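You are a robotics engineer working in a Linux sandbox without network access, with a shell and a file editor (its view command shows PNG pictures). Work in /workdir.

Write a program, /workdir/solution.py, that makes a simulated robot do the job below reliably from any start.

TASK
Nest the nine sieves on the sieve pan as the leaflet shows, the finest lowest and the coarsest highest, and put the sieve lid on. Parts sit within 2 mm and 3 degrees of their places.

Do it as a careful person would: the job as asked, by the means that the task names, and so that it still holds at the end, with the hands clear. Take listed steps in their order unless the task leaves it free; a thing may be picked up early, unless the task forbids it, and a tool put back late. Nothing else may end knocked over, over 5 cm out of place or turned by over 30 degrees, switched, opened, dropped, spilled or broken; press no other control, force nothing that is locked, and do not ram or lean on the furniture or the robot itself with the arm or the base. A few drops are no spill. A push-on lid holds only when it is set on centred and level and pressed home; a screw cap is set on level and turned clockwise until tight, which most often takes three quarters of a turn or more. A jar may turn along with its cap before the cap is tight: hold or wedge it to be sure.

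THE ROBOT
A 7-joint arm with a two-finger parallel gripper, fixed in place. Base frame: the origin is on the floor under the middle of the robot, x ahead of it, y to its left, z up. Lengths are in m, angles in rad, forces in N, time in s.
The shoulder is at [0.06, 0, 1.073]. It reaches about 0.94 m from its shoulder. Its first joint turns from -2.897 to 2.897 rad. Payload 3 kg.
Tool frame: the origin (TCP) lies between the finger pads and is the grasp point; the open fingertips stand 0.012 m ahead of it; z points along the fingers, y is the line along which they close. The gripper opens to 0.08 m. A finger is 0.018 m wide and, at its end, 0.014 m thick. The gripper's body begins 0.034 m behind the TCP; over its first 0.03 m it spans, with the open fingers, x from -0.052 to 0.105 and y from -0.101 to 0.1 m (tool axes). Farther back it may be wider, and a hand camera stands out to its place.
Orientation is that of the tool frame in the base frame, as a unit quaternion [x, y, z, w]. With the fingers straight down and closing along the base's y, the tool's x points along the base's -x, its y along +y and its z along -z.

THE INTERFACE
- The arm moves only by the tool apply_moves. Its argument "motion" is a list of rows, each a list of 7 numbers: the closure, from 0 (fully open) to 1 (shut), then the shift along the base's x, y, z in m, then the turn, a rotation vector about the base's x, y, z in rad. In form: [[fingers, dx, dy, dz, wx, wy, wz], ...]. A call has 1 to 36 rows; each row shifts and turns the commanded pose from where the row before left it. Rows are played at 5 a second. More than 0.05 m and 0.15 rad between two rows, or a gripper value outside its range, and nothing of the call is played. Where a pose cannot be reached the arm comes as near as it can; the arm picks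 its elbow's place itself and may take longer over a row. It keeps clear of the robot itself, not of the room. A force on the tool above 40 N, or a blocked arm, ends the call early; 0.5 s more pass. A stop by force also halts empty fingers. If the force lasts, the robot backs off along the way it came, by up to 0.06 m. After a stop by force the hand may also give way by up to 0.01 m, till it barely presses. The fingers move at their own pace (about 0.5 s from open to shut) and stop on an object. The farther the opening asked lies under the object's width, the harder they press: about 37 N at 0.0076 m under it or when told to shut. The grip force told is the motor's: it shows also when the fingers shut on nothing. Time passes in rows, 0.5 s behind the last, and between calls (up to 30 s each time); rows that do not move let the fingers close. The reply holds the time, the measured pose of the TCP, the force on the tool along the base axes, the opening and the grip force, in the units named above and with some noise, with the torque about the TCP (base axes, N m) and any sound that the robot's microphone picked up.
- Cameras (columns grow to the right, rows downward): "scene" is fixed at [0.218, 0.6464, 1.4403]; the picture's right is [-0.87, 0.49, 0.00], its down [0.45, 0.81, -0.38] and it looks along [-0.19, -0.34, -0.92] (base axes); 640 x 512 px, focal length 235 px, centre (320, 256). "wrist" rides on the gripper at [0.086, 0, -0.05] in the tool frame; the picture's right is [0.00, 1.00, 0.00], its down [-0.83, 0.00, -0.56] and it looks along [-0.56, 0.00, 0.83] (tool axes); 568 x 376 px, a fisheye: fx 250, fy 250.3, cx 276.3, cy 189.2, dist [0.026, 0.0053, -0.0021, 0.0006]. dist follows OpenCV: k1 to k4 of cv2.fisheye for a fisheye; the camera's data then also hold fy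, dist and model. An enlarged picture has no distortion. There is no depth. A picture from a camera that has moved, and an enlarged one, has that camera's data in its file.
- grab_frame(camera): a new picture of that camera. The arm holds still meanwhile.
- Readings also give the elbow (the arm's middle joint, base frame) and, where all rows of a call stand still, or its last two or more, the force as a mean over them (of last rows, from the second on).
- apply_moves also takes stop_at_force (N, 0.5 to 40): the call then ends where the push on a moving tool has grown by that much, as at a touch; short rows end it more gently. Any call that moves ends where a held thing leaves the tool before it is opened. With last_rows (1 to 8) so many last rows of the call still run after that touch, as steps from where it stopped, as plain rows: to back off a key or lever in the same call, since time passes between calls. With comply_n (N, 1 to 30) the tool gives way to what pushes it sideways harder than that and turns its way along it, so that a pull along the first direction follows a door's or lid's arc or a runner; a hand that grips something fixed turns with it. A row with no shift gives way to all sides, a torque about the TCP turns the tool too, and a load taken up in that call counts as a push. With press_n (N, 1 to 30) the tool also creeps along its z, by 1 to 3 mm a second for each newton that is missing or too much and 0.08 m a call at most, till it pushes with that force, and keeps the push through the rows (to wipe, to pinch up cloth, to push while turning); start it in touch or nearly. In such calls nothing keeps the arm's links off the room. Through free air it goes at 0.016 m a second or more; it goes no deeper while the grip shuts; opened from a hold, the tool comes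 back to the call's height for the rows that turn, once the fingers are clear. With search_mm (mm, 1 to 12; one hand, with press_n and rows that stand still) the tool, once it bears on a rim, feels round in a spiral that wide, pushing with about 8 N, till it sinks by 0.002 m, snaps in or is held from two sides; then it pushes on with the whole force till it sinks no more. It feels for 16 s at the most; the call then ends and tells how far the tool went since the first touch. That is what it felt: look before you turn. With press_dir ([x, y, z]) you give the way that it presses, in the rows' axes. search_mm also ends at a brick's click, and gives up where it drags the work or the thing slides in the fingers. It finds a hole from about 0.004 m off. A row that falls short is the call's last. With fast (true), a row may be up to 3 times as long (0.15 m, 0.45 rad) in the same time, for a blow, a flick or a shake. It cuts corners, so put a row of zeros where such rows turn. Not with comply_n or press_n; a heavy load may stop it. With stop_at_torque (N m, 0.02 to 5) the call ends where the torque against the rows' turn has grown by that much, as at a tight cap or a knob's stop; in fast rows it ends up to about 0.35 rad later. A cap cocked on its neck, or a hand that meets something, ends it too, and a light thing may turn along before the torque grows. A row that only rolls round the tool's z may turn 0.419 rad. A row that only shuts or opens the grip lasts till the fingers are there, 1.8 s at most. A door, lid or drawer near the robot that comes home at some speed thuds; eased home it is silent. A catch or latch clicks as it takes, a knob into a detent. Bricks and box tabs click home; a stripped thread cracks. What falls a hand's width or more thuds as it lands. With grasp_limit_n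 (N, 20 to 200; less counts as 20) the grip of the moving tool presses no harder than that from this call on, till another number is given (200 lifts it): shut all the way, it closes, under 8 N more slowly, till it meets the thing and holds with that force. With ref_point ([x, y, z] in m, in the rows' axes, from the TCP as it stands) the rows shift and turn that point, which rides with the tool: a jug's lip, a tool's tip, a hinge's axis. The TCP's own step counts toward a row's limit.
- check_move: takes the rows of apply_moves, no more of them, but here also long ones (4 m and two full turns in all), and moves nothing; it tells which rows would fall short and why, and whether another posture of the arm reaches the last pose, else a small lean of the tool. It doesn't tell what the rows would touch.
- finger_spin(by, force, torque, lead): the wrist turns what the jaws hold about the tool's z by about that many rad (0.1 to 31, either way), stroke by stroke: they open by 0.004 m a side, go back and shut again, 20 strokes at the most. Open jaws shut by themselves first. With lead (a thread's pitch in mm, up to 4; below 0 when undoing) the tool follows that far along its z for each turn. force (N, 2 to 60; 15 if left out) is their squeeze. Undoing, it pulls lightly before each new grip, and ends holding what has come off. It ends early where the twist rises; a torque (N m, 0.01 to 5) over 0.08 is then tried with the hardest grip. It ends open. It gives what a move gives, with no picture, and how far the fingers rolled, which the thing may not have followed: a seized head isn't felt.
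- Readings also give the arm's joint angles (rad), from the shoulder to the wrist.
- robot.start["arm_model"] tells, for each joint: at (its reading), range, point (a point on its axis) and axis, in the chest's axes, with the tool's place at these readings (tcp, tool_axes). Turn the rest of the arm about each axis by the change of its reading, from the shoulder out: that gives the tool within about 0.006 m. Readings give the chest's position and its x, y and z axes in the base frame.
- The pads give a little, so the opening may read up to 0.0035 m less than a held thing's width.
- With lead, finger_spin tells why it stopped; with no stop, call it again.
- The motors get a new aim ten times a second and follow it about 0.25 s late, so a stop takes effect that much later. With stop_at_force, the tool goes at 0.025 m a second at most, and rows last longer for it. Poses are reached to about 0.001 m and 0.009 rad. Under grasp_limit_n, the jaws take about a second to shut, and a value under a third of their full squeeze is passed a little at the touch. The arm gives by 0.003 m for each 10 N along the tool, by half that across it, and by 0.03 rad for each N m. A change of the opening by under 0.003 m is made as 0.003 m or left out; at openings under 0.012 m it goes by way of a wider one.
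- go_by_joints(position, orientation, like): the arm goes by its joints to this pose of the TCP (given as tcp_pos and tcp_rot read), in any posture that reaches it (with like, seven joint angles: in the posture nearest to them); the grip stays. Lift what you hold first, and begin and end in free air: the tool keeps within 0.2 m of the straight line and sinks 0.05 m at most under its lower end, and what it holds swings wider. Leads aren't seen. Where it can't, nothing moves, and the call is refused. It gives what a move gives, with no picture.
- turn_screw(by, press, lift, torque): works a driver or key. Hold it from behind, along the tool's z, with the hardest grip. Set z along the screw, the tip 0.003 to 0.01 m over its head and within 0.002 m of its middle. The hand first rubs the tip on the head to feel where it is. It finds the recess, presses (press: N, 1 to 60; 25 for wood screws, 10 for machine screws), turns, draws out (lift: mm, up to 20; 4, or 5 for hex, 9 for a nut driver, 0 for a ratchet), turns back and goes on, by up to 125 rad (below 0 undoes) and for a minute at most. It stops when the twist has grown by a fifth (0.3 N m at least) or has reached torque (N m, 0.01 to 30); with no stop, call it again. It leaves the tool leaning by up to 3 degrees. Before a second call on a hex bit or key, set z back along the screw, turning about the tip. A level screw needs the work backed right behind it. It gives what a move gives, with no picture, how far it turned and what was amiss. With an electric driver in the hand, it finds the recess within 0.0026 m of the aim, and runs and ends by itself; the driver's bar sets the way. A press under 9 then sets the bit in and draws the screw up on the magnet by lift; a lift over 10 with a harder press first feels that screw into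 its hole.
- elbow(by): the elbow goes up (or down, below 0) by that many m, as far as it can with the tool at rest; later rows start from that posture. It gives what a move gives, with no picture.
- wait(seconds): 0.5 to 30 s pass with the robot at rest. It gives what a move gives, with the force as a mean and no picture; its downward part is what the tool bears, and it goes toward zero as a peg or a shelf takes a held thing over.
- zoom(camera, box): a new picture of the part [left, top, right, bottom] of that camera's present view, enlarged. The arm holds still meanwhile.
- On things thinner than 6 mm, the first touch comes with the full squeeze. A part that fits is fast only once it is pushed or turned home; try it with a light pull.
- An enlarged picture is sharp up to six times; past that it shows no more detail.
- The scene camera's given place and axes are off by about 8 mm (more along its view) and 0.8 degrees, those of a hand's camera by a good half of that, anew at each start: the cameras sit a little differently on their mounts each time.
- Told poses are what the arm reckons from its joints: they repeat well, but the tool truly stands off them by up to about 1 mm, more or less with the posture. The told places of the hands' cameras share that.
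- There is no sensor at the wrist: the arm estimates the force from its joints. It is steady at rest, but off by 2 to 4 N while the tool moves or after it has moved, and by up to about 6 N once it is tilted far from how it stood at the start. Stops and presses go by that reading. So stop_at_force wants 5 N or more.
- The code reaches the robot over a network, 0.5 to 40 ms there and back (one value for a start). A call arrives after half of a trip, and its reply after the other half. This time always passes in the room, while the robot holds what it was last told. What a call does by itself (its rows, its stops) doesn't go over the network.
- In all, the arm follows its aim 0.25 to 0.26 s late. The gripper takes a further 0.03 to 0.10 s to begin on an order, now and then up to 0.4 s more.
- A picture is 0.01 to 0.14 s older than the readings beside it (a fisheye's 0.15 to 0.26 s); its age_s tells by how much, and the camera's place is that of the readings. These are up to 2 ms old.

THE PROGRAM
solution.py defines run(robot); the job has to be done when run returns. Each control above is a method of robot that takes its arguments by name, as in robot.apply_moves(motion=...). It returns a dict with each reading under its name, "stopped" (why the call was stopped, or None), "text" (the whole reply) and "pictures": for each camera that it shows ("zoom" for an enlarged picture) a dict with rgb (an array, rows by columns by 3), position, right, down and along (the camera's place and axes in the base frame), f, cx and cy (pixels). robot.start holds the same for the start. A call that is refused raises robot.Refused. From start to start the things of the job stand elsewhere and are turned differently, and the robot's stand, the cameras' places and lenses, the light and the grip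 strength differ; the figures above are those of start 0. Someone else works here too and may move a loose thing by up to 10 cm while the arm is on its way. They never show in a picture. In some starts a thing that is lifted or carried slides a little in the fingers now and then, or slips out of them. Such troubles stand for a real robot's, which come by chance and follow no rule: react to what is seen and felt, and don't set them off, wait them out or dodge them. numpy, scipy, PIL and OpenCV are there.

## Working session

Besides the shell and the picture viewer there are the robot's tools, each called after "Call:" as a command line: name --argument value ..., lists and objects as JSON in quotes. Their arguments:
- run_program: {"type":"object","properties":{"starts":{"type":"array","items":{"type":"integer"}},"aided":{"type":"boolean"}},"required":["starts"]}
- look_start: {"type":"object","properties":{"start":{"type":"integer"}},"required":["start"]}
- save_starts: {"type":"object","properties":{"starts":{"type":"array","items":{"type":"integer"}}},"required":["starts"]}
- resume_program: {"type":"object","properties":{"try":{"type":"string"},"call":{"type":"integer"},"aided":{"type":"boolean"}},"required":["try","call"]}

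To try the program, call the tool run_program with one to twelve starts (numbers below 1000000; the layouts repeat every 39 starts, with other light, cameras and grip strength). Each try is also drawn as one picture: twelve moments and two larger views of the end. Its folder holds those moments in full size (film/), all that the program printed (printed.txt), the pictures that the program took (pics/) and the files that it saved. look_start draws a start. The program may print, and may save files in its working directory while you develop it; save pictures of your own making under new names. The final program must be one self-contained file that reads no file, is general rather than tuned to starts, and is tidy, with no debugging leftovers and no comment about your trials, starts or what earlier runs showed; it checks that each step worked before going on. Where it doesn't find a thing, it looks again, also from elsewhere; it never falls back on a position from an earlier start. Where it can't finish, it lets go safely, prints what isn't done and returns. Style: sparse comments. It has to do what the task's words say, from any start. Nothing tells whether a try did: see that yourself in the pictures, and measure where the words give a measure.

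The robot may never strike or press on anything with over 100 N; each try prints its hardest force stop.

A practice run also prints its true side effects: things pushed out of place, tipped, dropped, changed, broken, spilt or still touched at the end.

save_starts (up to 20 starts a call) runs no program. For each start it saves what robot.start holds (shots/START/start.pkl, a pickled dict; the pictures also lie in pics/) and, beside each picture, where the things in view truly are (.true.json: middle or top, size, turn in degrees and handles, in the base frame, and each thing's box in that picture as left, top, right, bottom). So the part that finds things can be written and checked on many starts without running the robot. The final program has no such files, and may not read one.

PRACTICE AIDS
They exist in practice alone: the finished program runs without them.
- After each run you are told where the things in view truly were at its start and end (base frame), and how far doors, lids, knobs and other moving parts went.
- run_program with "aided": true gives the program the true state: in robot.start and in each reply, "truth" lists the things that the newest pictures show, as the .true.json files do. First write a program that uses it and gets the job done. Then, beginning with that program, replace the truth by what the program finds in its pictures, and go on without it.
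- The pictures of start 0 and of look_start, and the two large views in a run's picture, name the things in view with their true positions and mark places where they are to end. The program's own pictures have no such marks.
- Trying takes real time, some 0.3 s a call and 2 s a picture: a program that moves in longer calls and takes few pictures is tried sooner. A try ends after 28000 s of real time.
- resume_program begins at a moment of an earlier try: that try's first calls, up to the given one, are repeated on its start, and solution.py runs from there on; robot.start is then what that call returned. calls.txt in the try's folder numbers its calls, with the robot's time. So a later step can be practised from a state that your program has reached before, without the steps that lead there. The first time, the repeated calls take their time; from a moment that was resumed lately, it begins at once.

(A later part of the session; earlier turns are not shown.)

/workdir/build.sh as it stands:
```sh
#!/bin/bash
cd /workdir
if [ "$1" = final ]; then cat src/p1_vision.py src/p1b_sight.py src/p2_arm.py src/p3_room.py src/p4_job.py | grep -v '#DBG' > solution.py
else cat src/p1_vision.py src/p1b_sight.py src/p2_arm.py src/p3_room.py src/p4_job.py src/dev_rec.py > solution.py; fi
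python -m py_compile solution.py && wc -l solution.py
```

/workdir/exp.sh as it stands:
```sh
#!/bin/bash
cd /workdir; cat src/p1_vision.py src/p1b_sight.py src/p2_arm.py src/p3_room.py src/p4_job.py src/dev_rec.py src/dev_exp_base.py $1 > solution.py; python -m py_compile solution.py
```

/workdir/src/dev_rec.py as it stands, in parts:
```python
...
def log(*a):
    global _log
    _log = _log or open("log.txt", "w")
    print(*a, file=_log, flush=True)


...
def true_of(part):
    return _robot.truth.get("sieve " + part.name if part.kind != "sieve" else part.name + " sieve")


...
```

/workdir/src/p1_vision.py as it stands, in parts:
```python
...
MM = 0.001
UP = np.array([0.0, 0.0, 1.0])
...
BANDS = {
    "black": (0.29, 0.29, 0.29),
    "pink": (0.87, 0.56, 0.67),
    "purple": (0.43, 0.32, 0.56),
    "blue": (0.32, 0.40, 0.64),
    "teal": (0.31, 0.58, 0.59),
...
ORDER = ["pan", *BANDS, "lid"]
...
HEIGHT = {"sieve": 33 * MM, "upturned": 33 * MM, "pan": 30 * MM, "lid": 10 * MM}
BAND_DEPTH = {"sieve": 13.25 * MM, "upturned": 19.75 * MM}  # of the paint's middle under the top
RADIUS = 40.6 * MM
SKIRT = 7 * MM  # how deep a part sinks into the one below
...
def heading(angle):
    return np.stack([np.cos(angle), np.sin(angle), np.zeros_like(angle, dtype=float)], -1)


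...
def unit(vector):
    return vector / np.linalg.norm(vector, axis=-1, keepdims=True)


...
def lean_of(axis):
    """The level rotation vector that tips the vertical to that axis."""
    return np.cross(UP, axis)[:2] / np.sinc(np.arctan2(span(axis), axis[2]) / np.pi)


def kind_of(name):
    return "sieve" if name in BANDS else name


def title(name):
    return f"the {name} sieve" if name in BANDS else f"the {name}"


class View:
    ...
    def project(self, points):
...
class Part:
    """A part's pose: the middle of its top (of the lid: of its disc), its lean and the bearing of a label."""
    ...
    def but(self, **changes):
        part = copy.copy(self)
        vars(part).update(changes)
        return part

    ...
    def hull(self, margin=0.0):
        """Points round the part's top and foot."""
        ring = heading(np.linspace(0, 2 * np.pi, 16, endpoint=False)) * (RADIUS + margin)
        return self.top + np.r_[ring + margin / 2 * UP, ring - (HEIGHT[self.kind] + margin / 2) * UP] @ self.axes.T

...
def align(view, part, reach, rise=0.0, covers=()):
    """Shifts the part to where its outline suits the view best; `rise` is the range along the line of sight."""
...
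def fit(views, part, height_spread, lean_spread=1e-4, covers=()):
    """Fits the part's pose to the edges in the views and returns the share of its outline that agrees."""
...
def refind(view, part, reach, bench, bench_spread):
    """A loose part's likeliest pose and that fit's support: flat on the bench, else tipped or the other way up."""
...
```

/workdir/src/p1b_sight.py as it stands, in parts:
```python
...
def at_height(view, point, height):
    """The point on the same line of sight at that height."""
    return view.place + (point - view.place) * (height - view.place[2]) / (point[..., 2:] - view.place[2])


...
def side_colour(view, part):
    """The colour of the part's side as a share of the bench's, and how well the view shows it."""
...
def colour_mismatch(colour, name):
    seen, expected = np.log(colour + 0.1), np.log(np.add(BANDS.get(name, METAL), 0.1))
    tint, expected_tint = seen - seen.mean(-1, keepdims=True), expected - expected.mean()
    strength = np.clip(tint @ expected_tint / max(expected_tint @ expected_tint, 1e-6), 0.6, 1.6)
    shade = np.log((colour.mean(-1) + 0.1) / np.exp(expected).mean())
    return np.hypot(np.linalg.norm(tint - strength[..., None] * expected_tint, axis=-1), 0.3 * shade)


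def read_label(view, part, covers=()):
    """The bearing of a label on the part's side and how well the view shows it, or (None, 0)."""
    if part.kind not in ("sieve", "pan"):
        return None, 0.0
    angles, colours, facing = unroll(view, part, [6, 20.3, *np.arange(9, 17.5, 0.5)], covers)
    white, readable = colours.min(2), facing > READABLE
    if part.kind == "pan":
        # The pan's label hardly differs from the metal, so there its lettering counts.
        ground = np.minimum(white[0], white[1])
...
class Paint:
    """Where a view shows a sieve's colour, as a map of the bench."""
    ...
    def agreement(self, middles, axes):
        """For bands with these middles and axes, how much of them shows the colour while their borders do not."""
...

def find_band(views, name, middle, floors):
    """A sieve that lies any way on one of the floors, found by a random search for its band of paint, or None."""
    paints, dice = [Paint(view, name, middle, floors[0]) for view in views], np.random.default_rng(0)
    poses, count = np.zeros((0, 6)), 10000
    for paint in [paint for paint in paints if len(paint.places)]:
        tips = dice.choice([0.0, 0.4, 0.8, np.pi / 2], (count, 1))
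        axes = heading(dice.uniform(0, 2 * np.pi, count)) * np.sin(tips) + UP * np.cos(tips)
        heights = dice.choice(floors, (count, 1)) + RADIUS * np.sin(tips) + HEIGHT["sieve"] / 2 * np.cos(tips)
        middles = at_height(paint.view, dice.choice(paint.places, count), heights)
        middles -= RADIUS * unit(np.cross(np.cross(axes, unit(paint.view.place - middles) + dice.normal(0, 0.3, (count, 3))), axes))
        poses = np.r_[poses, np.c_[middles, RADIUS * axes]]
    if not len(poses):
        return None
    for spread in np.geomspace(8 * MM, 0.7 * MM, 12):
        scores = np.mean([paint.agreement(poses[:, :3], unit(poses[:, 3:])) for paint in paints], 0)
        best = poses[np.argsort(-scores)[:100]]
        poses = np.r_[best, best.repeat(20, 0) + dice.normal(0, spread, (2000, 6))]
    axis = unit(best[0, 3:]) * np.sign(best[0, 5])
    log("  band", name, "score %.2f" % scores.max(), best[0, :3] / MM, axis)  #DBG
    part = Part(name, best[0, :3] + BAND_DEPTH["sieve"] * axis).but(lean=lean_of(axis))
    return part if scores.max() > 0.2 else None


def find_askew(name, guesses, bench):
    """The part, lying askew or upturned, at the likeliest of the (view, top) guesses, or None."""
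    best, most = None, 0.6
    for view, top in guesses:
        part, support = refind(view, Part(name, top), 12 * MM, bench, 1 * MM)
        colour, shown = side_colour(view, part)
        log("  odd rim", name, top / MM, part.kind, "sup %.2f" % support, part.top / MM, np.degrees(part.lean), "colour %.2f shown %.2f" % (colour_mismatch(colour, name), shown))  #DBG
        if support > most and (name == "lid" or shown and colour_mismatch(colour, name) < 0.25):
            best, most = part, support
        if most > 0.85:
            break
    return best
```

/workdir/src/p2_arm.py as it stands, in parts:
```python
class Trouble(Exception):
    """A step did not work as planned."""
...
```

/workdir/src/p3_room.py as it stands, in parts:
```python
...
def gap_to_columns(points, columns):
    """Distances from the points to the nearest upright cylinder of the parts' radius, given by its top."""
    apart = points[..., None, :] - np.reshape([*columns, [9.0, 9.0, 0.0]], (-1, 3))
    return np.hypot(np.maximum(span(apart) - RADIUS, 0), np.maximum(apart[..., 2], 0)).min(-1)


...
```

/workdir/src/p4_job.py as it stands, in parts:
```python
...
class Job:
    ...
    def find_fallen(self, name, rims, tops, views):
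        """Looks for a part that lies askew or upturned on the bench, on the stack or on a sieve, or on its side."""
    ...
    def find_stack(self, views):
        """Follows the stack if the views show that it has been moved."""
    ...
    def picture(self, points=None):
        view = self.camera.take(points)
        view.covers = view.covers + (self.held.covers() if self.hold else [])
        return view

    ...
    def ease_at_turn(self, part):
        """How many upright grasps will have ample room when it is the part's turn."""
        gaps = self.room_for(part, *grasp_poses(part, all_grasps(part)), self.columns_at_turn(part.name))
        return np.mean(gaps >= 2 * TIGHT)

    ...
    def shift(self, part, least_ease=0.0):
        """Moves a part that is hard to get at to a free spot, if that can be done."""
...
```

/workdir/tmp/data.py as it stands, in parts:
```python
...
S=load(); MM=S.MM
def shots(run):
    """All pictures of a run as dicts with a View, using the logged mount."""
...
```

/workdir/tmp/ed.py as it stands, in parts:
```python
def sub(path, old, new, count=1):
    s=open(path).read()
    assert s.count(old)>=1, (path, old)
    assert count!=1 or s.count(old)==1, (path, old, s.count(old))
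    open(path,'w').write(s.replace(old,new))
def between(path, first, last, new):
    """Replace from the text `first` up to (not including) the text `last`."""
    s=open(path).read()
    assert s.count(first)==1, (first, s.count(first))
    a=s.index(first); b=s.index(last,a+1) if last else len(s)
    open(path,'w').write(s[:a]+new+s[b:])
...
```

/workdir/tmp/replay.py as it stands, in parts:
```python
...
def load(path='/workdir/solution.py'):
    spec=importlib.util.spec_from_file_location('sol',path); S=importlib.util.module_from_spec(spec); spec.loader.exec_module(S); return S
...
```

View /workdir/tmp/a.png

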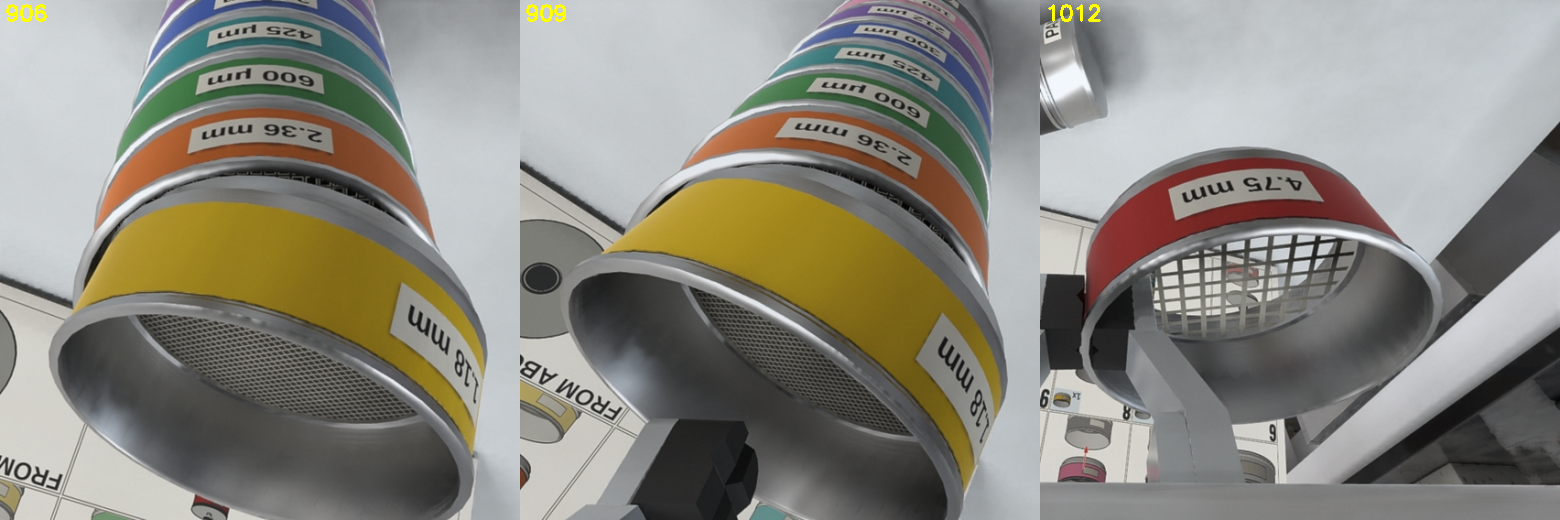

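```bash
cd /workdir; ./build.sh; cat > tmp/col1.py <<'EOF'
from data import *
import sys
runs=sys.argv[1:]
out=[]
for run in runs:
    try: G=shots(run)
    except Exception as e: print(run,e); continue
    for g in G:
        if g['kind']!='zoom': continue
        for name in S.BANDS:
            t=g['truth'].get(name+' sieve')
            if not t or t.get('tilt',0)>3: continue
            d=np.array(t['centre'])-g['place']
            v=None
            top=np.r_[t['centre'][:2],t['foot_top_z'][1]]
            if np.linalg.norm(d)>0.8: continue
            v=g.setdefault('v',None) or g['view'](); g['v']=v
            px=v.project(top[None]-0.015*S.UP)[0]
            if np.linalg.norm((px-v.size/2)/v.size)>0.16: continue
            p=S.Part(name,top)
            S.align(v,p,3*MM)
            sup=S.fit([v],p,2*MM)
            if sup<0.6: continue
            c,sh=S.side_colour(v,p)
            if sh: out.append((run,g['n'],name,np.linalg.norm(d),top[2],c,sh,sup))
        g['v']=None
    print(run,len(out),flush=True)
pickle.dump(out,open('/workdir/tmp/col_%s.pkl'%runs[0],'wb'))
EOF
cd tmp; ls ../runs | tr '\n' ' '; (timeout 550 python col1.py 019_start11 019_start12 019_start13 019_start14 019_start16 019_start18 018_start1 018_start2 > c1.txt &  timeout 550 python col1.py 019_start19 019_start23 019_start24 019_start25 019_start9 022_start28 022_start34 023_start22 > c2.txt; wait); tail -2 c1.txt c2.txt
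```

```text
1756 solution.py
002_start1 004_start3 005_start3 006_start3 007_start10 007_start15 007_start17 007_start20 007_start21 007_start27 007_start3 007_start34 008_start10 009_start0 009_start15 009_start20 009_start27 009_start5 009_start8 010_start0 010_start15 010_start20 010_start8 011_start8 012_start8 013_start8 014_start8 015_start15 015_start20 016_start15 016_start20 017_start15 018_start0 018_start1 018_start2 018_start4 018_start6 018_start7 019_start11 019_start12 019_start13 019_start14 019_start16 019_start18 019_start19 019_start22 019_start23 019_start24 019_start25 019_start9 020_start7 021_start7 022_start22 022_start26 022_start28 022_start29 022_start30 022_start34 023_start22 023_start26 023_start31 023_start32 023_start33 tail: option used in invalid context -- 2
```

```bash
cd /workdir/tmp; tail -n 2 c1.txt; tail -n 2 c2.txt; cat > col2.py <<'EOF'
from data import *
D=sum([pickle.load(open(f,'rb')) for f in glob.glob('/workdir/tmp/col_0*.pkl')],[])
names=list(S.BANDS)+['pan']
for lab,sel in (('far',lambda d:d[3]>0.3),('close bench',lambda d:d[3]<=0.3 and d[4]<0.78),('close high',lambda d:d[3]<=0.3 and d[4]>=0.78)):
    print(lab)
    for n in S.BANDS:
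        R=[d for d in D if d[2]==n and sel(d)]
        if not R: continue
        M=np.array([[S.colour_mismatch(d[5],m) for m in names] for d in R])
        own=M[:,names.index(n)]; M2=M.copy(); M2[:,names.index(n)]=9
        marg=M2.min(1)-own
        print(' ',n.ljust(7),len(R),'own p50 %.2f p95 %.2f max %.2f'%(np.median(own),np.percentile(own,95),own.max()),'margin p50 %.2f p5 %.2f min %.2f'%(np.median(marg),np.percentile(marg,5),marg.min()),'wrong',(marg<0).sum(),[(names[M2[i].argmin()],round(R[i][6],2)) for i in np.flatnonzero(marg<0)][:5],'rival',names[np.bincount(M2.argmin(1)).argmax()])
EOF
python col2.py
```

```text
018_start1 389
018_start2 510
022_start34 794
023_start22 983
far
  black   64 own p50 0.05 p95 0.10 max 0.14 margin p50 0.17 p5 -0.01 min -0.08 wrong 4 [('pan', np.float64(0.19)), ('pan', np.float64(0.18)), ('pan', np.float64(0.18)), ('pan', np.float64(0.14))] rival green
  pink    51 own p50 0.03 p95 0.08 max 0.13 margin p50 0.14 p5 0.03 min -0.06 wrong 3 [('pan', np.float64(0.15)), ('pan', np.float64(0.15)), ('pan', np.float64(0.13))] rival red
  purple  79 own p50 0.03 p95 0.05 max 0.06 margin p50 0.23 p5 0.18 min 0.16 wrong 0 [] rival blue
  blue    87 own p50 0.03 p95 0.07 max 0.10 margin p50 0.32 p5 0.20 min 0.17 wrong 0 [] rival teal
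  teal    77 own p50 0.06 p95 0.08 max 0.11 margin p50 0.24 p5 0.15 min 0.10 wrong 0 [] rival blue
  green   98 own p50 0.04 p95 0.08 max 0.14 margin p50 0.27 p5 0.18 min 0.08 wrong 0 [] rival teal
  yellow  101 own p50 0.07 p95 0.10 max 0.11 margin p50 0.24 p5 0.11 min 0.04 wrong 0 [] rival orange
  orange  94 own p50 0.06 p95 0.11 max 0.13 margin p50 0.24 p5 0.10 min 0.04 wrong 0 [] rival yellow
  red     102 own p50 0.04 p95 0.09 max 0.12 margin p50 0.21 p5 0.14 min 0.11 wrong 0 [] rival orange
close bench
  black   23 own p50 0.05 p95 0.11 max 0.12 margin p50 0.17 p5 0.10 min 0.09 wrong 0 [] rival green
  pink    28 own p50 0.06 p95 0.09 max 0.12 margin p50 0.08 p5 0.03 min -0.02 wrong 1 [('red', np.float64(0.44))] rival red
  purple  18 own p50 0.03 p95 0.09 max 0.09 margin p50 0.24 p5 0.15 min 0.07 wrong 0 [] rival blue
  blue    25 own p50 0.05 p95 0.09 max 0.11 margin p50 0.26 p5 0.17 min 0.14 wrong 0 [] rival teal
  teal    37 own p50 0.05 p95 0.11 max 0.12 margin p50 0.27 p5 0.21 min 0.17 wrong 0 [] rival blue
  green   24 own p50 0.05 p95 0.09 max 0.10 margin p50 0.25 p5 0.19 min 0.11 wrong 0 [] rival teal
  yellow  34 own p50 0.07 p95 0.10 max 0.10 margin p50 0.27 p5 0.18 min 0.17 wrong 0 [] rival orange
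  orange  15 own p50 0.04 p95 0.08 max 0.10 margin p50 0.27 p5 0.22 min 0.16 wrong 0 [] rival yellow
  red     37 own p50 0.06 p95 0.10 max 0.13 margin p50 0.19 p5 0.14 min 0.14 wrong 0 [] rival orange
close high
  black   59 own p50 0.04 p95 0.10 max 0.12 margin p50 0.16 p5 0.01 min -0.05 wrong 3 [('pan', np.float64(0.19)), ('pan', np.float64(0.19)), ('pan', np.float64(0.23))] rival green
  pink    46 own p50 0.04 p95 0.09 max 0.10 margin p50 0.15 p5 0.06 min 0.02 wrong 0 [] rival red
  purple  48 own p50 0.04 p95 0.08 max 0.08 margin p50 0.22 p5 0.16 min 0.15 wrong 0 [] rival blue
  blue    44 own p50 0.04 p95 0.08 max 0.12 margin p50 0.29 p5 0.20 min 0.17 wrong 0 [] rival teal
  teal    42 own p50 0.04 p95 0.09 max 0.11 margin p50 0.32 p5 0.16 min 0.13 wrong 0 [] rival blue
  green   40 own p50 0.05 p95 0.08 max 0.09 margin p50 0.28 p5 0.21 min 0.19 wrong 0 [] rival teal
  yellow  48 own p50 0.07 p95 0.10 max 0.11 margin p50 0.28 p5 0.16 min 0.09 wrong 0 [] rival orange
  orange  85 own p50 0.06 p95 0.11 max 0.14 margin p50 0.23 p5 0.16 min 0.14 wrong 0 [] rival yellow
  red     87 own p50 0.05 p95 0.10 max 0.13 margin p50 0.21 p5 0.16 min 0.14 wrong 0 [] rival orange
```

```bash
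cd /workdir/tmp; cat ed.py; cat > ch1.py <<'EOF'
from ed import *
sub(p1b,'''def read_label(view, part, covers=()):''','''def colour_doubt(view, part):
    """How much better some other part's colour suits what the view shows of this one, or None if it shows too little."""
    colour, shown = side_colour(view, part)
    if part.name not in BANDS or shown < 0.2:
        return None
    return colour_mismatch(colour, part.name) - min(0.14, *[colour_mismatch(colour, name) for name in ORDER])


def read_label(view, part, covers=()):''')
between(p1b,'def find_band(views','''    return best
''','''def find_band(views, name, middle, floors):
    """A sieve that lies any way on one of the floors, by a random search for its band of paint, and how well it suits."""
    paints, dice = [Paint(view, name, middle, floors[0]) for view in views], np.random.default_rng(0)
    poses, count = np.zeros((0, 6)), 10000
    for paint in [paint for paint in paints if len(paint.places)]:
        tips = dice.choice([0.0, 0.4, 0.8, np.pi / 2], (count, 1))
        axes = heading(dice.uniform(0, 2 * np.pi, count)) * np.sin(tips) + UP * np.cos(tips)
        heights = dice.choice(floors, (count, 1)) + RADIUS * np.sin(tips) + HEIGHT["sieve"] / 2 * np.cos(tips)
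        middles = at_height(paint.view, dice.choice(paint.places, count), heights)
        middles -= RADIUS * unit(np.cross(np.cross(axes, unit(paint.view.place - middles) + dice.normal(0, 0.3, (count, 3))), axes))
        poses = np.r_[poses, np.c_[middles, RADIUS * axes]]
    if not len(poses):
        return None, 0.0
    for spread in np.geomspace(8 * MM, 0.7 * MM, 12):
        scores = np.mean([paint.agreement(poses[:, :3], unit(poses[:, 3:])) for paint in paints], 0)
        best = poses[np.argsort(-scores)[:100]]
        poses = np.r_[best, best.repeat(20, 0) + dice.normal(0, spread, (2000, 6))]
    axis = unit(best[0, 3:]) * np.sign(best[0, 5])
    log("  band", name, "score %.2f" % scores.max(), best[0, :3] / MM, axis)  #DBG
    return Part(name, best[0, :3] + BAND_DEPTH["sieve"] * axis).but(lean=lean_of(axis)), scores.max()


def find_askew(guesses, others, bench):
    """The likeliest part near any of the (view, part) guesses that is none of the others, or None."""
    best, most = None, 0.6
    for view, guess in guesses:
        part, support = refind(view, guess, 12 * MM, bench, 1 * MM)
        doubt = 0.0 if part.kind == "lid" else colour_doubt(view, part)
        apart = min(np.linalg.norm(part.middle - other.middle) for other in others)
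        if support > 0.45: log("  odd rim", part.name, guess.top / MM, part.kind, "sup %.2f" % support, part.top / MM, np.degrees(part.lean), "doubt", doubt, "apart %.0f" % (apart / MM))  #DBG
        if support > most and doubt is not None and doubt < 0.04 and apart > 12 * MM:
            best, most = part, support
        if most > 0.85:
            break
    return best
''')
EOF
grep -n "return best" ../src/p1b_sight.py
```

```text
def sub(path, old, new, count=1):
    s=open(path).read()
    assert s.count(old)>=1, (path, old)
    assert count!=1 or s.count(old)==1, (path, old, s.count(old))
    open(path,'w').write(s.replace(old,new))
def between(path, first, last, new):
    """Replace from the text `first` up to (not including) the text `last`."""
    s=open(path).read()
    assert s.count(first)==1, (first, s.count(first))
    a=s.index(first); b=s.index(last,a+1) if last else len(s)
    open(path,'w').write(s[:a]+new+s[b:])
p1,p1b,p2,p3,p4=[f'/workdir/src/{n}.py' for n in ('p1_vision','p1b_sight','p2_arm','p3_room','p4_job')]
265:    return best
```

```bash
cd /workdir/tmp; python - <<'EOF'
s=open('ch1.py').read()
s=s.replace("""'def find_band(views','''    return best
''','''def find_band""","""'def find_band(views',None,'''def find_band""").replace("doubt < 0.04","doubt < 0.06")
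s+='''
between(p4,'    def find_fallen(','    def find_stack(',\'\'\'    def find_fallen(self, name, rims, tops, views):
        """Looks for a part that lies askew or upturned on the bench, on the stack or on a sieve, or on its side."""
        room, height = self.room, HEIGHT[kind_of(name)]
        floors, others = [room.bench, room.bench + HEIGHT["sieve"] - SKIRT / 2], [*room.stack, *room.loose.values()]
        low, high = ([(view, Part(name, at_height(view, point, floor + height))) for view, point in rims] for floor in floors)
        guesses = [guess for guess, (_, point) in zip(low, rims) if gap_to_columns(point, room.columns()) > 0]
        guesses += [(view, Part(name, room.stack[-1].top + (height - SKIRT / 2) * UP)) for view in tops]
        part = find_askew(guesses, others, room.bench)
        if not part:
            band, score = find_band(views, name, self.middle, floors) if name in BANDS else (None, 0.0)
            if score > 0.08:
                with suppress(Trouble):
                    high.insert(0, (self.picture(band.hull(0.025)), band))
            part = band if score > 0.2 and band.on_side else find_askew(high, others, room.bench)
            part = part or (band if score > 0.2 else None)
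        if part:
            room.loose[name] = part
            log("  fallen", name, part.kind, part.middle / MM, part.axes[:, 2], true_of(part))  #DBG

\'\'\')
sub(p4,\'\'\'        if support < 0.5:
            raise Trouble(f"{title(part.name)} is not where it was")\'\'\',\'\'\'        if support < 0.5 or (colour_doubt(view, found) or 0.0) > 0.12:
            raise Trouble(f"{title(part.name)} is not where it was")\'\'\')
sub(p4,'"sup %.2f" % support, "moved"','"sup %.2f" % support, "doubt %.2f" % (colour_doubt(view, found) or 0), "moved"')
sub(p4,\'\'\'        """Moves away the parts that the stack would block, or that are out of easy reach, before it is too late."""\'\'\',\'\'\'        """Moves away the parts that lie on others, that the stack would block or that are out of easy reach."""\'\'\')
sub(p4,\'\'\'            if part and not part.on_side and self.ease_at_turn(part) < 0.03:
                self.shift(part, 0.1)\'\'\',\'\'\'            if part and not part.on_side and (self.room.raised(part) or self.ease_at_turn(part) < 0.03):
                self.shift(part, 0.1)\'\'\')
sub(p4,\'\'\'        if slid and part.top[2] < self.room.bench + HEIGHT[part.kind] + 3 * MM:\'\'\',\'\'\'        if slid and not self.room.raised(part):\'\'\')
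sub(p3,\'\'\'    def columns(self, but=None):\'\'\',\'\'\'    def raised(self, part):
        """Whether the part rests on something other than the bench."""
        return part.top[2] > self.bench + HEIGHT[part.kind] + 5 * MM

    def columns(self, but=None):\'\'\')
'''
open('ch1.py','w').write(s)
EOF
python ch1.py; cd ..; ./build.sh; grep -n "DROPPED\|fallen\|band\|TROUBLE" runs/023_start32/log.txt | cut -c1-230 | head -50
```

```text
1772 solution.py
54:DROPPED pink lean [0.78 0.13 0.79] {'name': 'pink sieve', 'centre': [0.787, 0.132, 0.774], 'size': [0.081, 0.08, 0.033], 'yaw': 92.0, 'tilt': 35, 'foot_top_z': [0.73, 0.818]} call 213
55:TROUBLE dropped on purpose call 213 at [0.76 0.16 0.86] 
87:  band pink score 0.14 [792.81 135.5  769.06] [-0.48 -0.54  0.7 ]
116:  fallen pink sieve [637.85 104.94 756.14] [0. 0. 1.] {'name': 'pink sieve', 'centre': [0.787, 0.132, 0.774], 'size': [0.081, 0.08, 0.033], 'yaw': 92.0, 'tilt': 35, 'foot_top_z': [0.73, 0.818]}
142:  band purple score 0.09 [1259.41  474.61  773.55] [-0.    0.86  0.51]
184:  fallen purple upturned [650.16  -9.41 800.4 ] [-0.04  0.04  1.  ] None
203:TROUBLE the purple sieve is not where it was call 323 at [ 0.65 -0.01  0.88] 
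242:  band purple score 0.09 [1246.9   469.76  781.31] [0.01 0.86 0.52]
317:  fallen red sieve [441.6  241.86 805.28] [ 0. -0.  1.] {'name': 'red sieve', 'centre': [0.442, 0.242, 0.805], 'size': [0.081, 0.08, 0.033], 'yaw': 50.0, 'tilt': 0, 'foot_top_z': [0.789, 0.822]}
327:TROUBLE the purple sieve is not to be seen call 429 at [0.62 0.1  0.82] 
364:  band purple score 0.09 [1258.86  475.18  773.08] [-0.01  0.85  0.52]
409:  fallen purple upturned [651.44 -10.85 797.44] [-0.04  0.04  1.  ] None
413:TROUBLE the purple sieve is not where it was call 517 at [ 0.65 -0.01  0.87] 
450:  band purple score 0.11 [1250.2   472.61  773.33] [0.03 0.86 0.51]
496:  fallen purple upturned [386.54 418.09 808.39] [ 0.14 -0.08  0.99] None
500:TROUBLE the purple sieve is not where it was call 606 at [0.4  0.41 0.88] 
539:  band purple score 0.09 [1258.42  473.89  773.36] [-0.01  0.86  0.5 ]
585:TROUBLE the purple sieve is not to be seen call 692 at [0.53 0.06 1.2 ] 
622:  band purple score 0.09 [1252.96  473.66  775.67] [-0.01  0.85  0.53]
667:  fallen purple upturned [641.93  -2.33 819.86] [-0.17  0.1   0.98] None
671:TROUBLE the purple sieve is not where it was call 780 at [0.63 0.01 0.89] 
708:  band purple score 0.09 [1254.07  477.67  769.14] [-0.02  0.84  0.54]
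754:  fallen purple upturned [651.56 -10.9  797.27] [-0.04  0.04  1.  ] None
760:TROUBLE the purple sieve is not where it was call 872 at [ 0.62 -0.01  0.88] 
```

```bash
cd /workdir; ./exp.sh tmp/e2.py
```

```text
(no output)
```

Call:
run_program --starts '[26,31,32,33,35,36]' --aided true

```text
start 26: the program ran to its end; ended at 815 s after 817 calls; force stops 0; side effects: none; picture: runs/024_start26/film.png
truly, at the start (base frame, m): sieve pan middle [0.452, 0.471, 0.755], turned -24.0 degrees; black sieve middle [0.588, 0.229, 0.756], turned 119.0 degrees; pink sieve middle [0.265, 0.721, 0.756], turned 162.0 degrees; purple sieve middle [0.649, 0.373, 0.756], turned 153.0 degrees; blue sieve middle [0.264, 0.366, 0.756], turned -75.0 degrees; teal sieve middle [0.386, 0.246, 0.756], turned 27.0 degrees; green sieve middle [0.39, 0.612, 0.756], turned -15.0 degrees; yellow sieve middle [0.486, 0.348, 0.756], turned -40.0 degrees; orange sieve middle [0.152, 0.596, 0.756], turned 118.0 degrees; red sieve middle [0.282, 0.528, 0.756], turned -39.0 degrees; sieve lid middle [0.473, 0.152, 0.754], turned -163.0 degrees
truly, at the end (base frame, m): sieve pan middle [0.452, 0.471, 0.755], turned -24.0 degrees; black sieve middle [0.452, 0.471, 0.779], turned 156.0 degrees; pink sieve middle [0.451, 0.471, 0.805], turned 157.0 degrees; purple sieve middle [0.451, 0.47, 0.831], turned 157.0 degrees; blue sieve middle [0.451, 0.47, 0.857], turned -22.0 degrees; teal sieve middle [0.451, 0.47, 0.883], turned -22.0 degrees; green sieve middle [0.451, 0.47, 0.909], turned -21.0 degrees; yellow sieve middle [0.452, 0.47, 0.935], turned -21.0 degrees; orange sieve middle [0.451, 0.47, 0.961], turned 156.0 degrees; red sieve middle [0.451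, 0.471, 0.987], turned -24.0 degrees; sieve lid middle [0.451, 0.471, 1.011], turned -74.0 degrees; sieve leaflet middle [0.661, 0.615, 0.873], turned -43.0 degrees

start 31: the program ran to its end; ended at 1141 s after 1212 calls; force stops 0; side effects: none; picture: runs/024_start31/film.png
truly, at the start (base frame, m): sieve pan middle [0.222, 0.416, 0.755], turned 55.0 degrees; black sieve middle [0.499, 0.217, 0.756], turned -121.0 degrees; pink sieve middle [0.056, 0.423, 0.756], turned 76.0 degrees; purple sieve middle [0.476, 0.473, 0.756], turned 101.0 degrees; blue sieve middle [0.197, 0.716, 0.756], turned 169.0 degrees; teal sieve middle [0.271, 0.242, 0.756], turned -2.0 degrees; green sieve middle [0.371, 0.582, 0.756], turned 118.0 degrees; yellow sieve middle [0.337, 0.37, 0.756], turned 61.0 degrees; orange sieve middle [0.009, 0.592, 0.756], turned 21.0 degrees; red sieve middle [0.155, 0.56, 0.756], turned -158.0 degrees; sieve lid middle [0.353, 0.159, 0.754], turned 48.0 degrees
truly, at the end (base frame, m): sieve pan middle [0.222, 0.418, 0.755], turned 54.0 degrees; black sieve middle [0.222, 0.419, 0.779], turned -126.0 degrees; pink sieve middle [0.222, 0.42, 0.805], turned 55.0 degrees; purple sieve middle [0.222, 0.419, 0.831], turned 55.0 degrees; blue sieve middle [0.222, 0.419, 0.857], turned -125.0 degrees; teal sieve middle [0.222, 0.419, 0.883], turned 55.0 degrees; green sieve middle [0.222, 0.418, 0.909], turned 55.0 degrees; yellow sieve middle [0.222, 0.418, 0.935], turned 55.0 degrees; orange sieve middle [0.222, 0.418, 0.961], turned -125.0 degrees; red sieve middle [0.222, 0.419, 0.987], turned -125.0 degrees; sieve lid middle [0.222, 0.419, 1.011], turned 105.0 degrees

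start 32: the program ran to its end; ended at 1370 s after 1323 calls; force stops 0; side effects: none; picture: runs/024_start32/film.png
truly, at the start (base frame, m): sieve pan middle [0.441, 0.242, 0.755], turned 50.0 degrees; black sieve middle [0.751, 0.076, 0.756], turned -37.0 degrees; pink sieve middle [0.303, 0.269, 0.756], turned 45.0 degrees; purple sieve middle [0.84, 0.153, 0.756], turned 170.0 degrees; blue sieve middle [0.543, 0.567, 0.756], turned -16.0 degrees; teal sieve middle [0.548, 0.036, 0.756], turned -125.0 degrees; green sieve middle [0.7, 0.294, 0.756], turned -99.0 degrees; yellow sieve middle [0.581, 0.164, 0.756], turned 35.0 degrees; orange sieve middle [0.384, 0.429, 0.756], turned 124.0 degrees; red sieve middle [0.536, 0.324, 0.756], turned 14.0 degrees; sieve lid middle [0.775, -0.071, 0.754], turned 83.0 degrees; height gauge middle [0.35, 0.774, 1.057], turned 135.0 degrees; height gauge probe middle [0.368, 0.792, 1.11], slid to 0.0 (shut 0.0, open 0.075)
truly, at the end (base frame, m): sieve pan middle [0.441, 0.242, 0.755], turned 50.0 degrees; black sieve middle [0.442, 0.242, 0.779], turned 50.0 degrees; pink sieve middle [0.442, 0.242, 0.805], turned 50.0 degrees; purple sieve middle [0.442, 0.242, 0.831], turned -130.0 degrees; blue sieve middle [0.442, 0.242, 0.857], turned 50.0 degrees; teal sieve middle [0.442, 0.242, 0.883], turned -130.0 degrees; green sieve middle [0.442, 0.242, 0.909], turned -130.0 degrees; yellow sieve middle [0.441, 0.242, 0.935], turned 50.0 degrees; orange sieve middle [0.441, 0.245, 0.966], turned 83.0 degrees; red sieve middle [0.638, 0.105, 0.756], turned -76.0 degrees; sieve lid middle [0.775, -0.071, 0.754], turned 83.0 degrees
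truly, parts that move: height gauge probe slides from 0 (shut) to 75 (open) mm: 0 at the start, 0 to 0 on the way, 0 at the end
Not done, as the orange sieve is not to be seen. Still to go on the stack: the orange sieve, the red sieve, the lid.

start 33: the program ran to its end; ended at 1034 s after 1074 calls; force stops 0; side effects: none; picture: runs/024_start33/film.png
truly, at the start (base frame, m): sieve pan middle [0.338, 0.507, 0.755], turned -28.0 degrees; black sieve middle [0.623, 0.377, 0.756], turned -133.0 degrees; pink sieve middle [0.106, 0.475, 0.756], turned -27.0 degrees; purple sieve middle [0.49, 0.464, 0.756], turned 106.0 degrees; blue sieve middle [0.17, 0.766, 0.756], turned 39.0 degrees; teal sieve middle [0.241, 0.417, 0.756], turned -134.0 degrees; green sieve middle [0.257, 0.684, 0.756], turned 89.0 degrees; yellow sieve middle [0.384, 0.362, 0.756], turned -52.0 degrees; orange sieve middle [0.035, 0.667, 0.756], turned -8.0 degrees; red sieve middle [0.199, 0.554, 0.756], turned -109.0 degrees; sieve lid middle [0.479, 0.235, 0.754], turned 116.0 degrees
truly, at the end (base frame, m): sieve pan middle [0.339, 0.507, 0.755], turned -28.0 degrees; black sieve middle [0.34, 0.507, 0.779], turned -28.0 degrees; pink sieve middle [0.34, 0.507, 0.805], turned -28.0 degrees; purple sieve middle [0.341, 0.507, 0.831], turned 152.0 degrees; blue sieve middle [0.34, 0.507, 0.857], turned -28.0 degrees; teal sieve middle [0.34, 0.507, 0.883], turned 152.0 degrees; green sieve middle [0.34, 0.508, 0.909], turned 152.0 degrees; yellow sieve middle [0.34, 0.508, 0.935], turned -27.0 degrees; orange sieve middle [0.339, 0.508, 0.961], turned 152.0 degrees; red sieve middle [0.339, 0.508, 0.987], turned -29.0 degrees; sieve lid middle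 [0.339, 0.508, 1.011], turned -100.0 degrees; sieve leaflet middle [0.568, 0.725, 0.873], turned -56.0 degrees

start 35: the program ran to its end; ended at 895 s after 896 calls; force stops 0; side effects: none; picture: runs/024_start35/film.png
truly, at the start (base frame, m): sieve pan middle [0.316, 0.426, 0.755], turned 160.0 degrees; black sieve middle [0.677, 0.45, 0.756], turned -95.0 degrees; pink sieve middle [0.213, 0.538, 0.756], turned 165.0 degrees; purple sieve middle [0.566, 0.542, 0.756], turned -178.0 degrees; blue sieve middle [0.217, 0.793, 0.756], turned -107.0 degrees; teal sieve middle [0.396, 0.555, 0.756], turned -19.0 degrees; green sieve middle [0.475, 0.651, 0.756], turned -54.0 degrees; yellow sieve middle [0.501, 0.441, 0.756], turned -51.0 degrees; orange sieve middle [0.1, 0.666, 0.756], turned 180.0 degrees; red sieve middle [0.283, 0.631, 0.756], turned -44.0 degrees; sieve lid middle [0.459, 0.306, 0.754], turned 130.0 degrees
truly, at the end (base frame, m): sieve pan middle [0.316, 0.426, 0.755], turned 160.0 degrees; black sieve middle [0.316, 0.426, 0.779], turned 160.0 degrees; pink sieve middle [0.316, 0.426, 0.805], turned 160.0 degrees; purple sieve middle [0.317, 0.426, 0.831], turned 160.0 degrees; blue sieve middle [0.317, 0.426, 0.857], turned 160.0 degrees; teal sieve middle [0.316, 0.427, 0.883], turned -20.0 degrees; green sieve middle [0.503, 0.445, 0.787], turned 175.0 degrees; yellow sieve middle [0.501, 0.441, 0.756], turned -52.0 degrees; orange sieve middle [0.1, 0.666, 0.756], turned 180.0 degrees; red sieve middle [0.283, 0.631, 0.756], turned -44.0 degrees; sieve lid middle [0.459, 0.306, 0.754], turned 130.0 degrees; sieve leaflet middle [0.613, 0.783, 0.873], turned -43.0 degrees; yellow lead middle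 [0.755, 0.114, 0.743]
Not done, as the green sieve is not where it was. Still to go on the stack: the green sieve, the yellow sieve, the orange sieve, the red sieve, the lid.

start 36: the program ran to its end; ended at 1057 s after 1146 calls; force stops 0; side effects: none; picture: runs/024_start36/film.png
truly, at the start (base frame, m): sieve pan middle [0.298, 0.324, 0.755], turned 26.0 degrees; black sieve middle [0.667, 0.199, 0.756], turned 2.0 degrees; pink sieve middle [0.171, 0.466, 0.756], turned 170.0 degrees; purple sieve middle [0.476, 0.529, 0.756], turned 65.0 degrees; blue sieve middle [0.234, 0.653, 0.756], turned -139.0 degrees; teal sieve middle [0.603, 0.413, 0.756], turned -48.0 degrees; green sieve middle [0.368, 0.608, 0.756], turned -8.0 degrees; yellow sieve middle [0.424, 0.419, 0.756], turned -35.0 degrees; orange sieve middle [0.077, 0.578, 0.756], turned 74.0 degrees; red sieve middle [0.29, 0.514, 0.756], turned -40.0 degrees; sieve lid middle [0.498, 0.134, 0.754], turned -119.0 degrees
truly, at the end (base frame, m): sieve pan middle [0.347, 0.359, 0.755], turned 28.0 degrees; black sieve middle [0.347, 0.359, 0.779], turned 28.0 degrees; pink sieve middle [0.347, 0.36, 0.805], turned -152.0 degrees; purple sieve middle [0.347, 0.36, 0.831], turned 29.0 degrees; blue sieve middle [0.347, 0.361, 0.857], turned -151.0 degrees; teal sieve middle [0.347, 0.361, 0.883], turned 29.0 degrees; green sieve middle [0.347, 0.361, 0.909], turned -151.0 degrees; yellow sieve middle [0.347, 0.36, 0.935], turned 28.0 degrees; orange sieve middle [0.348, 0.361, 0.961], turned 27.0 degrees; red sieve middle [0.348, 0.361, 0.987], turned 27.0 degrees; sieve lid middle [0.347, 0.362, 1.011], turned -84.0 degrees
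```

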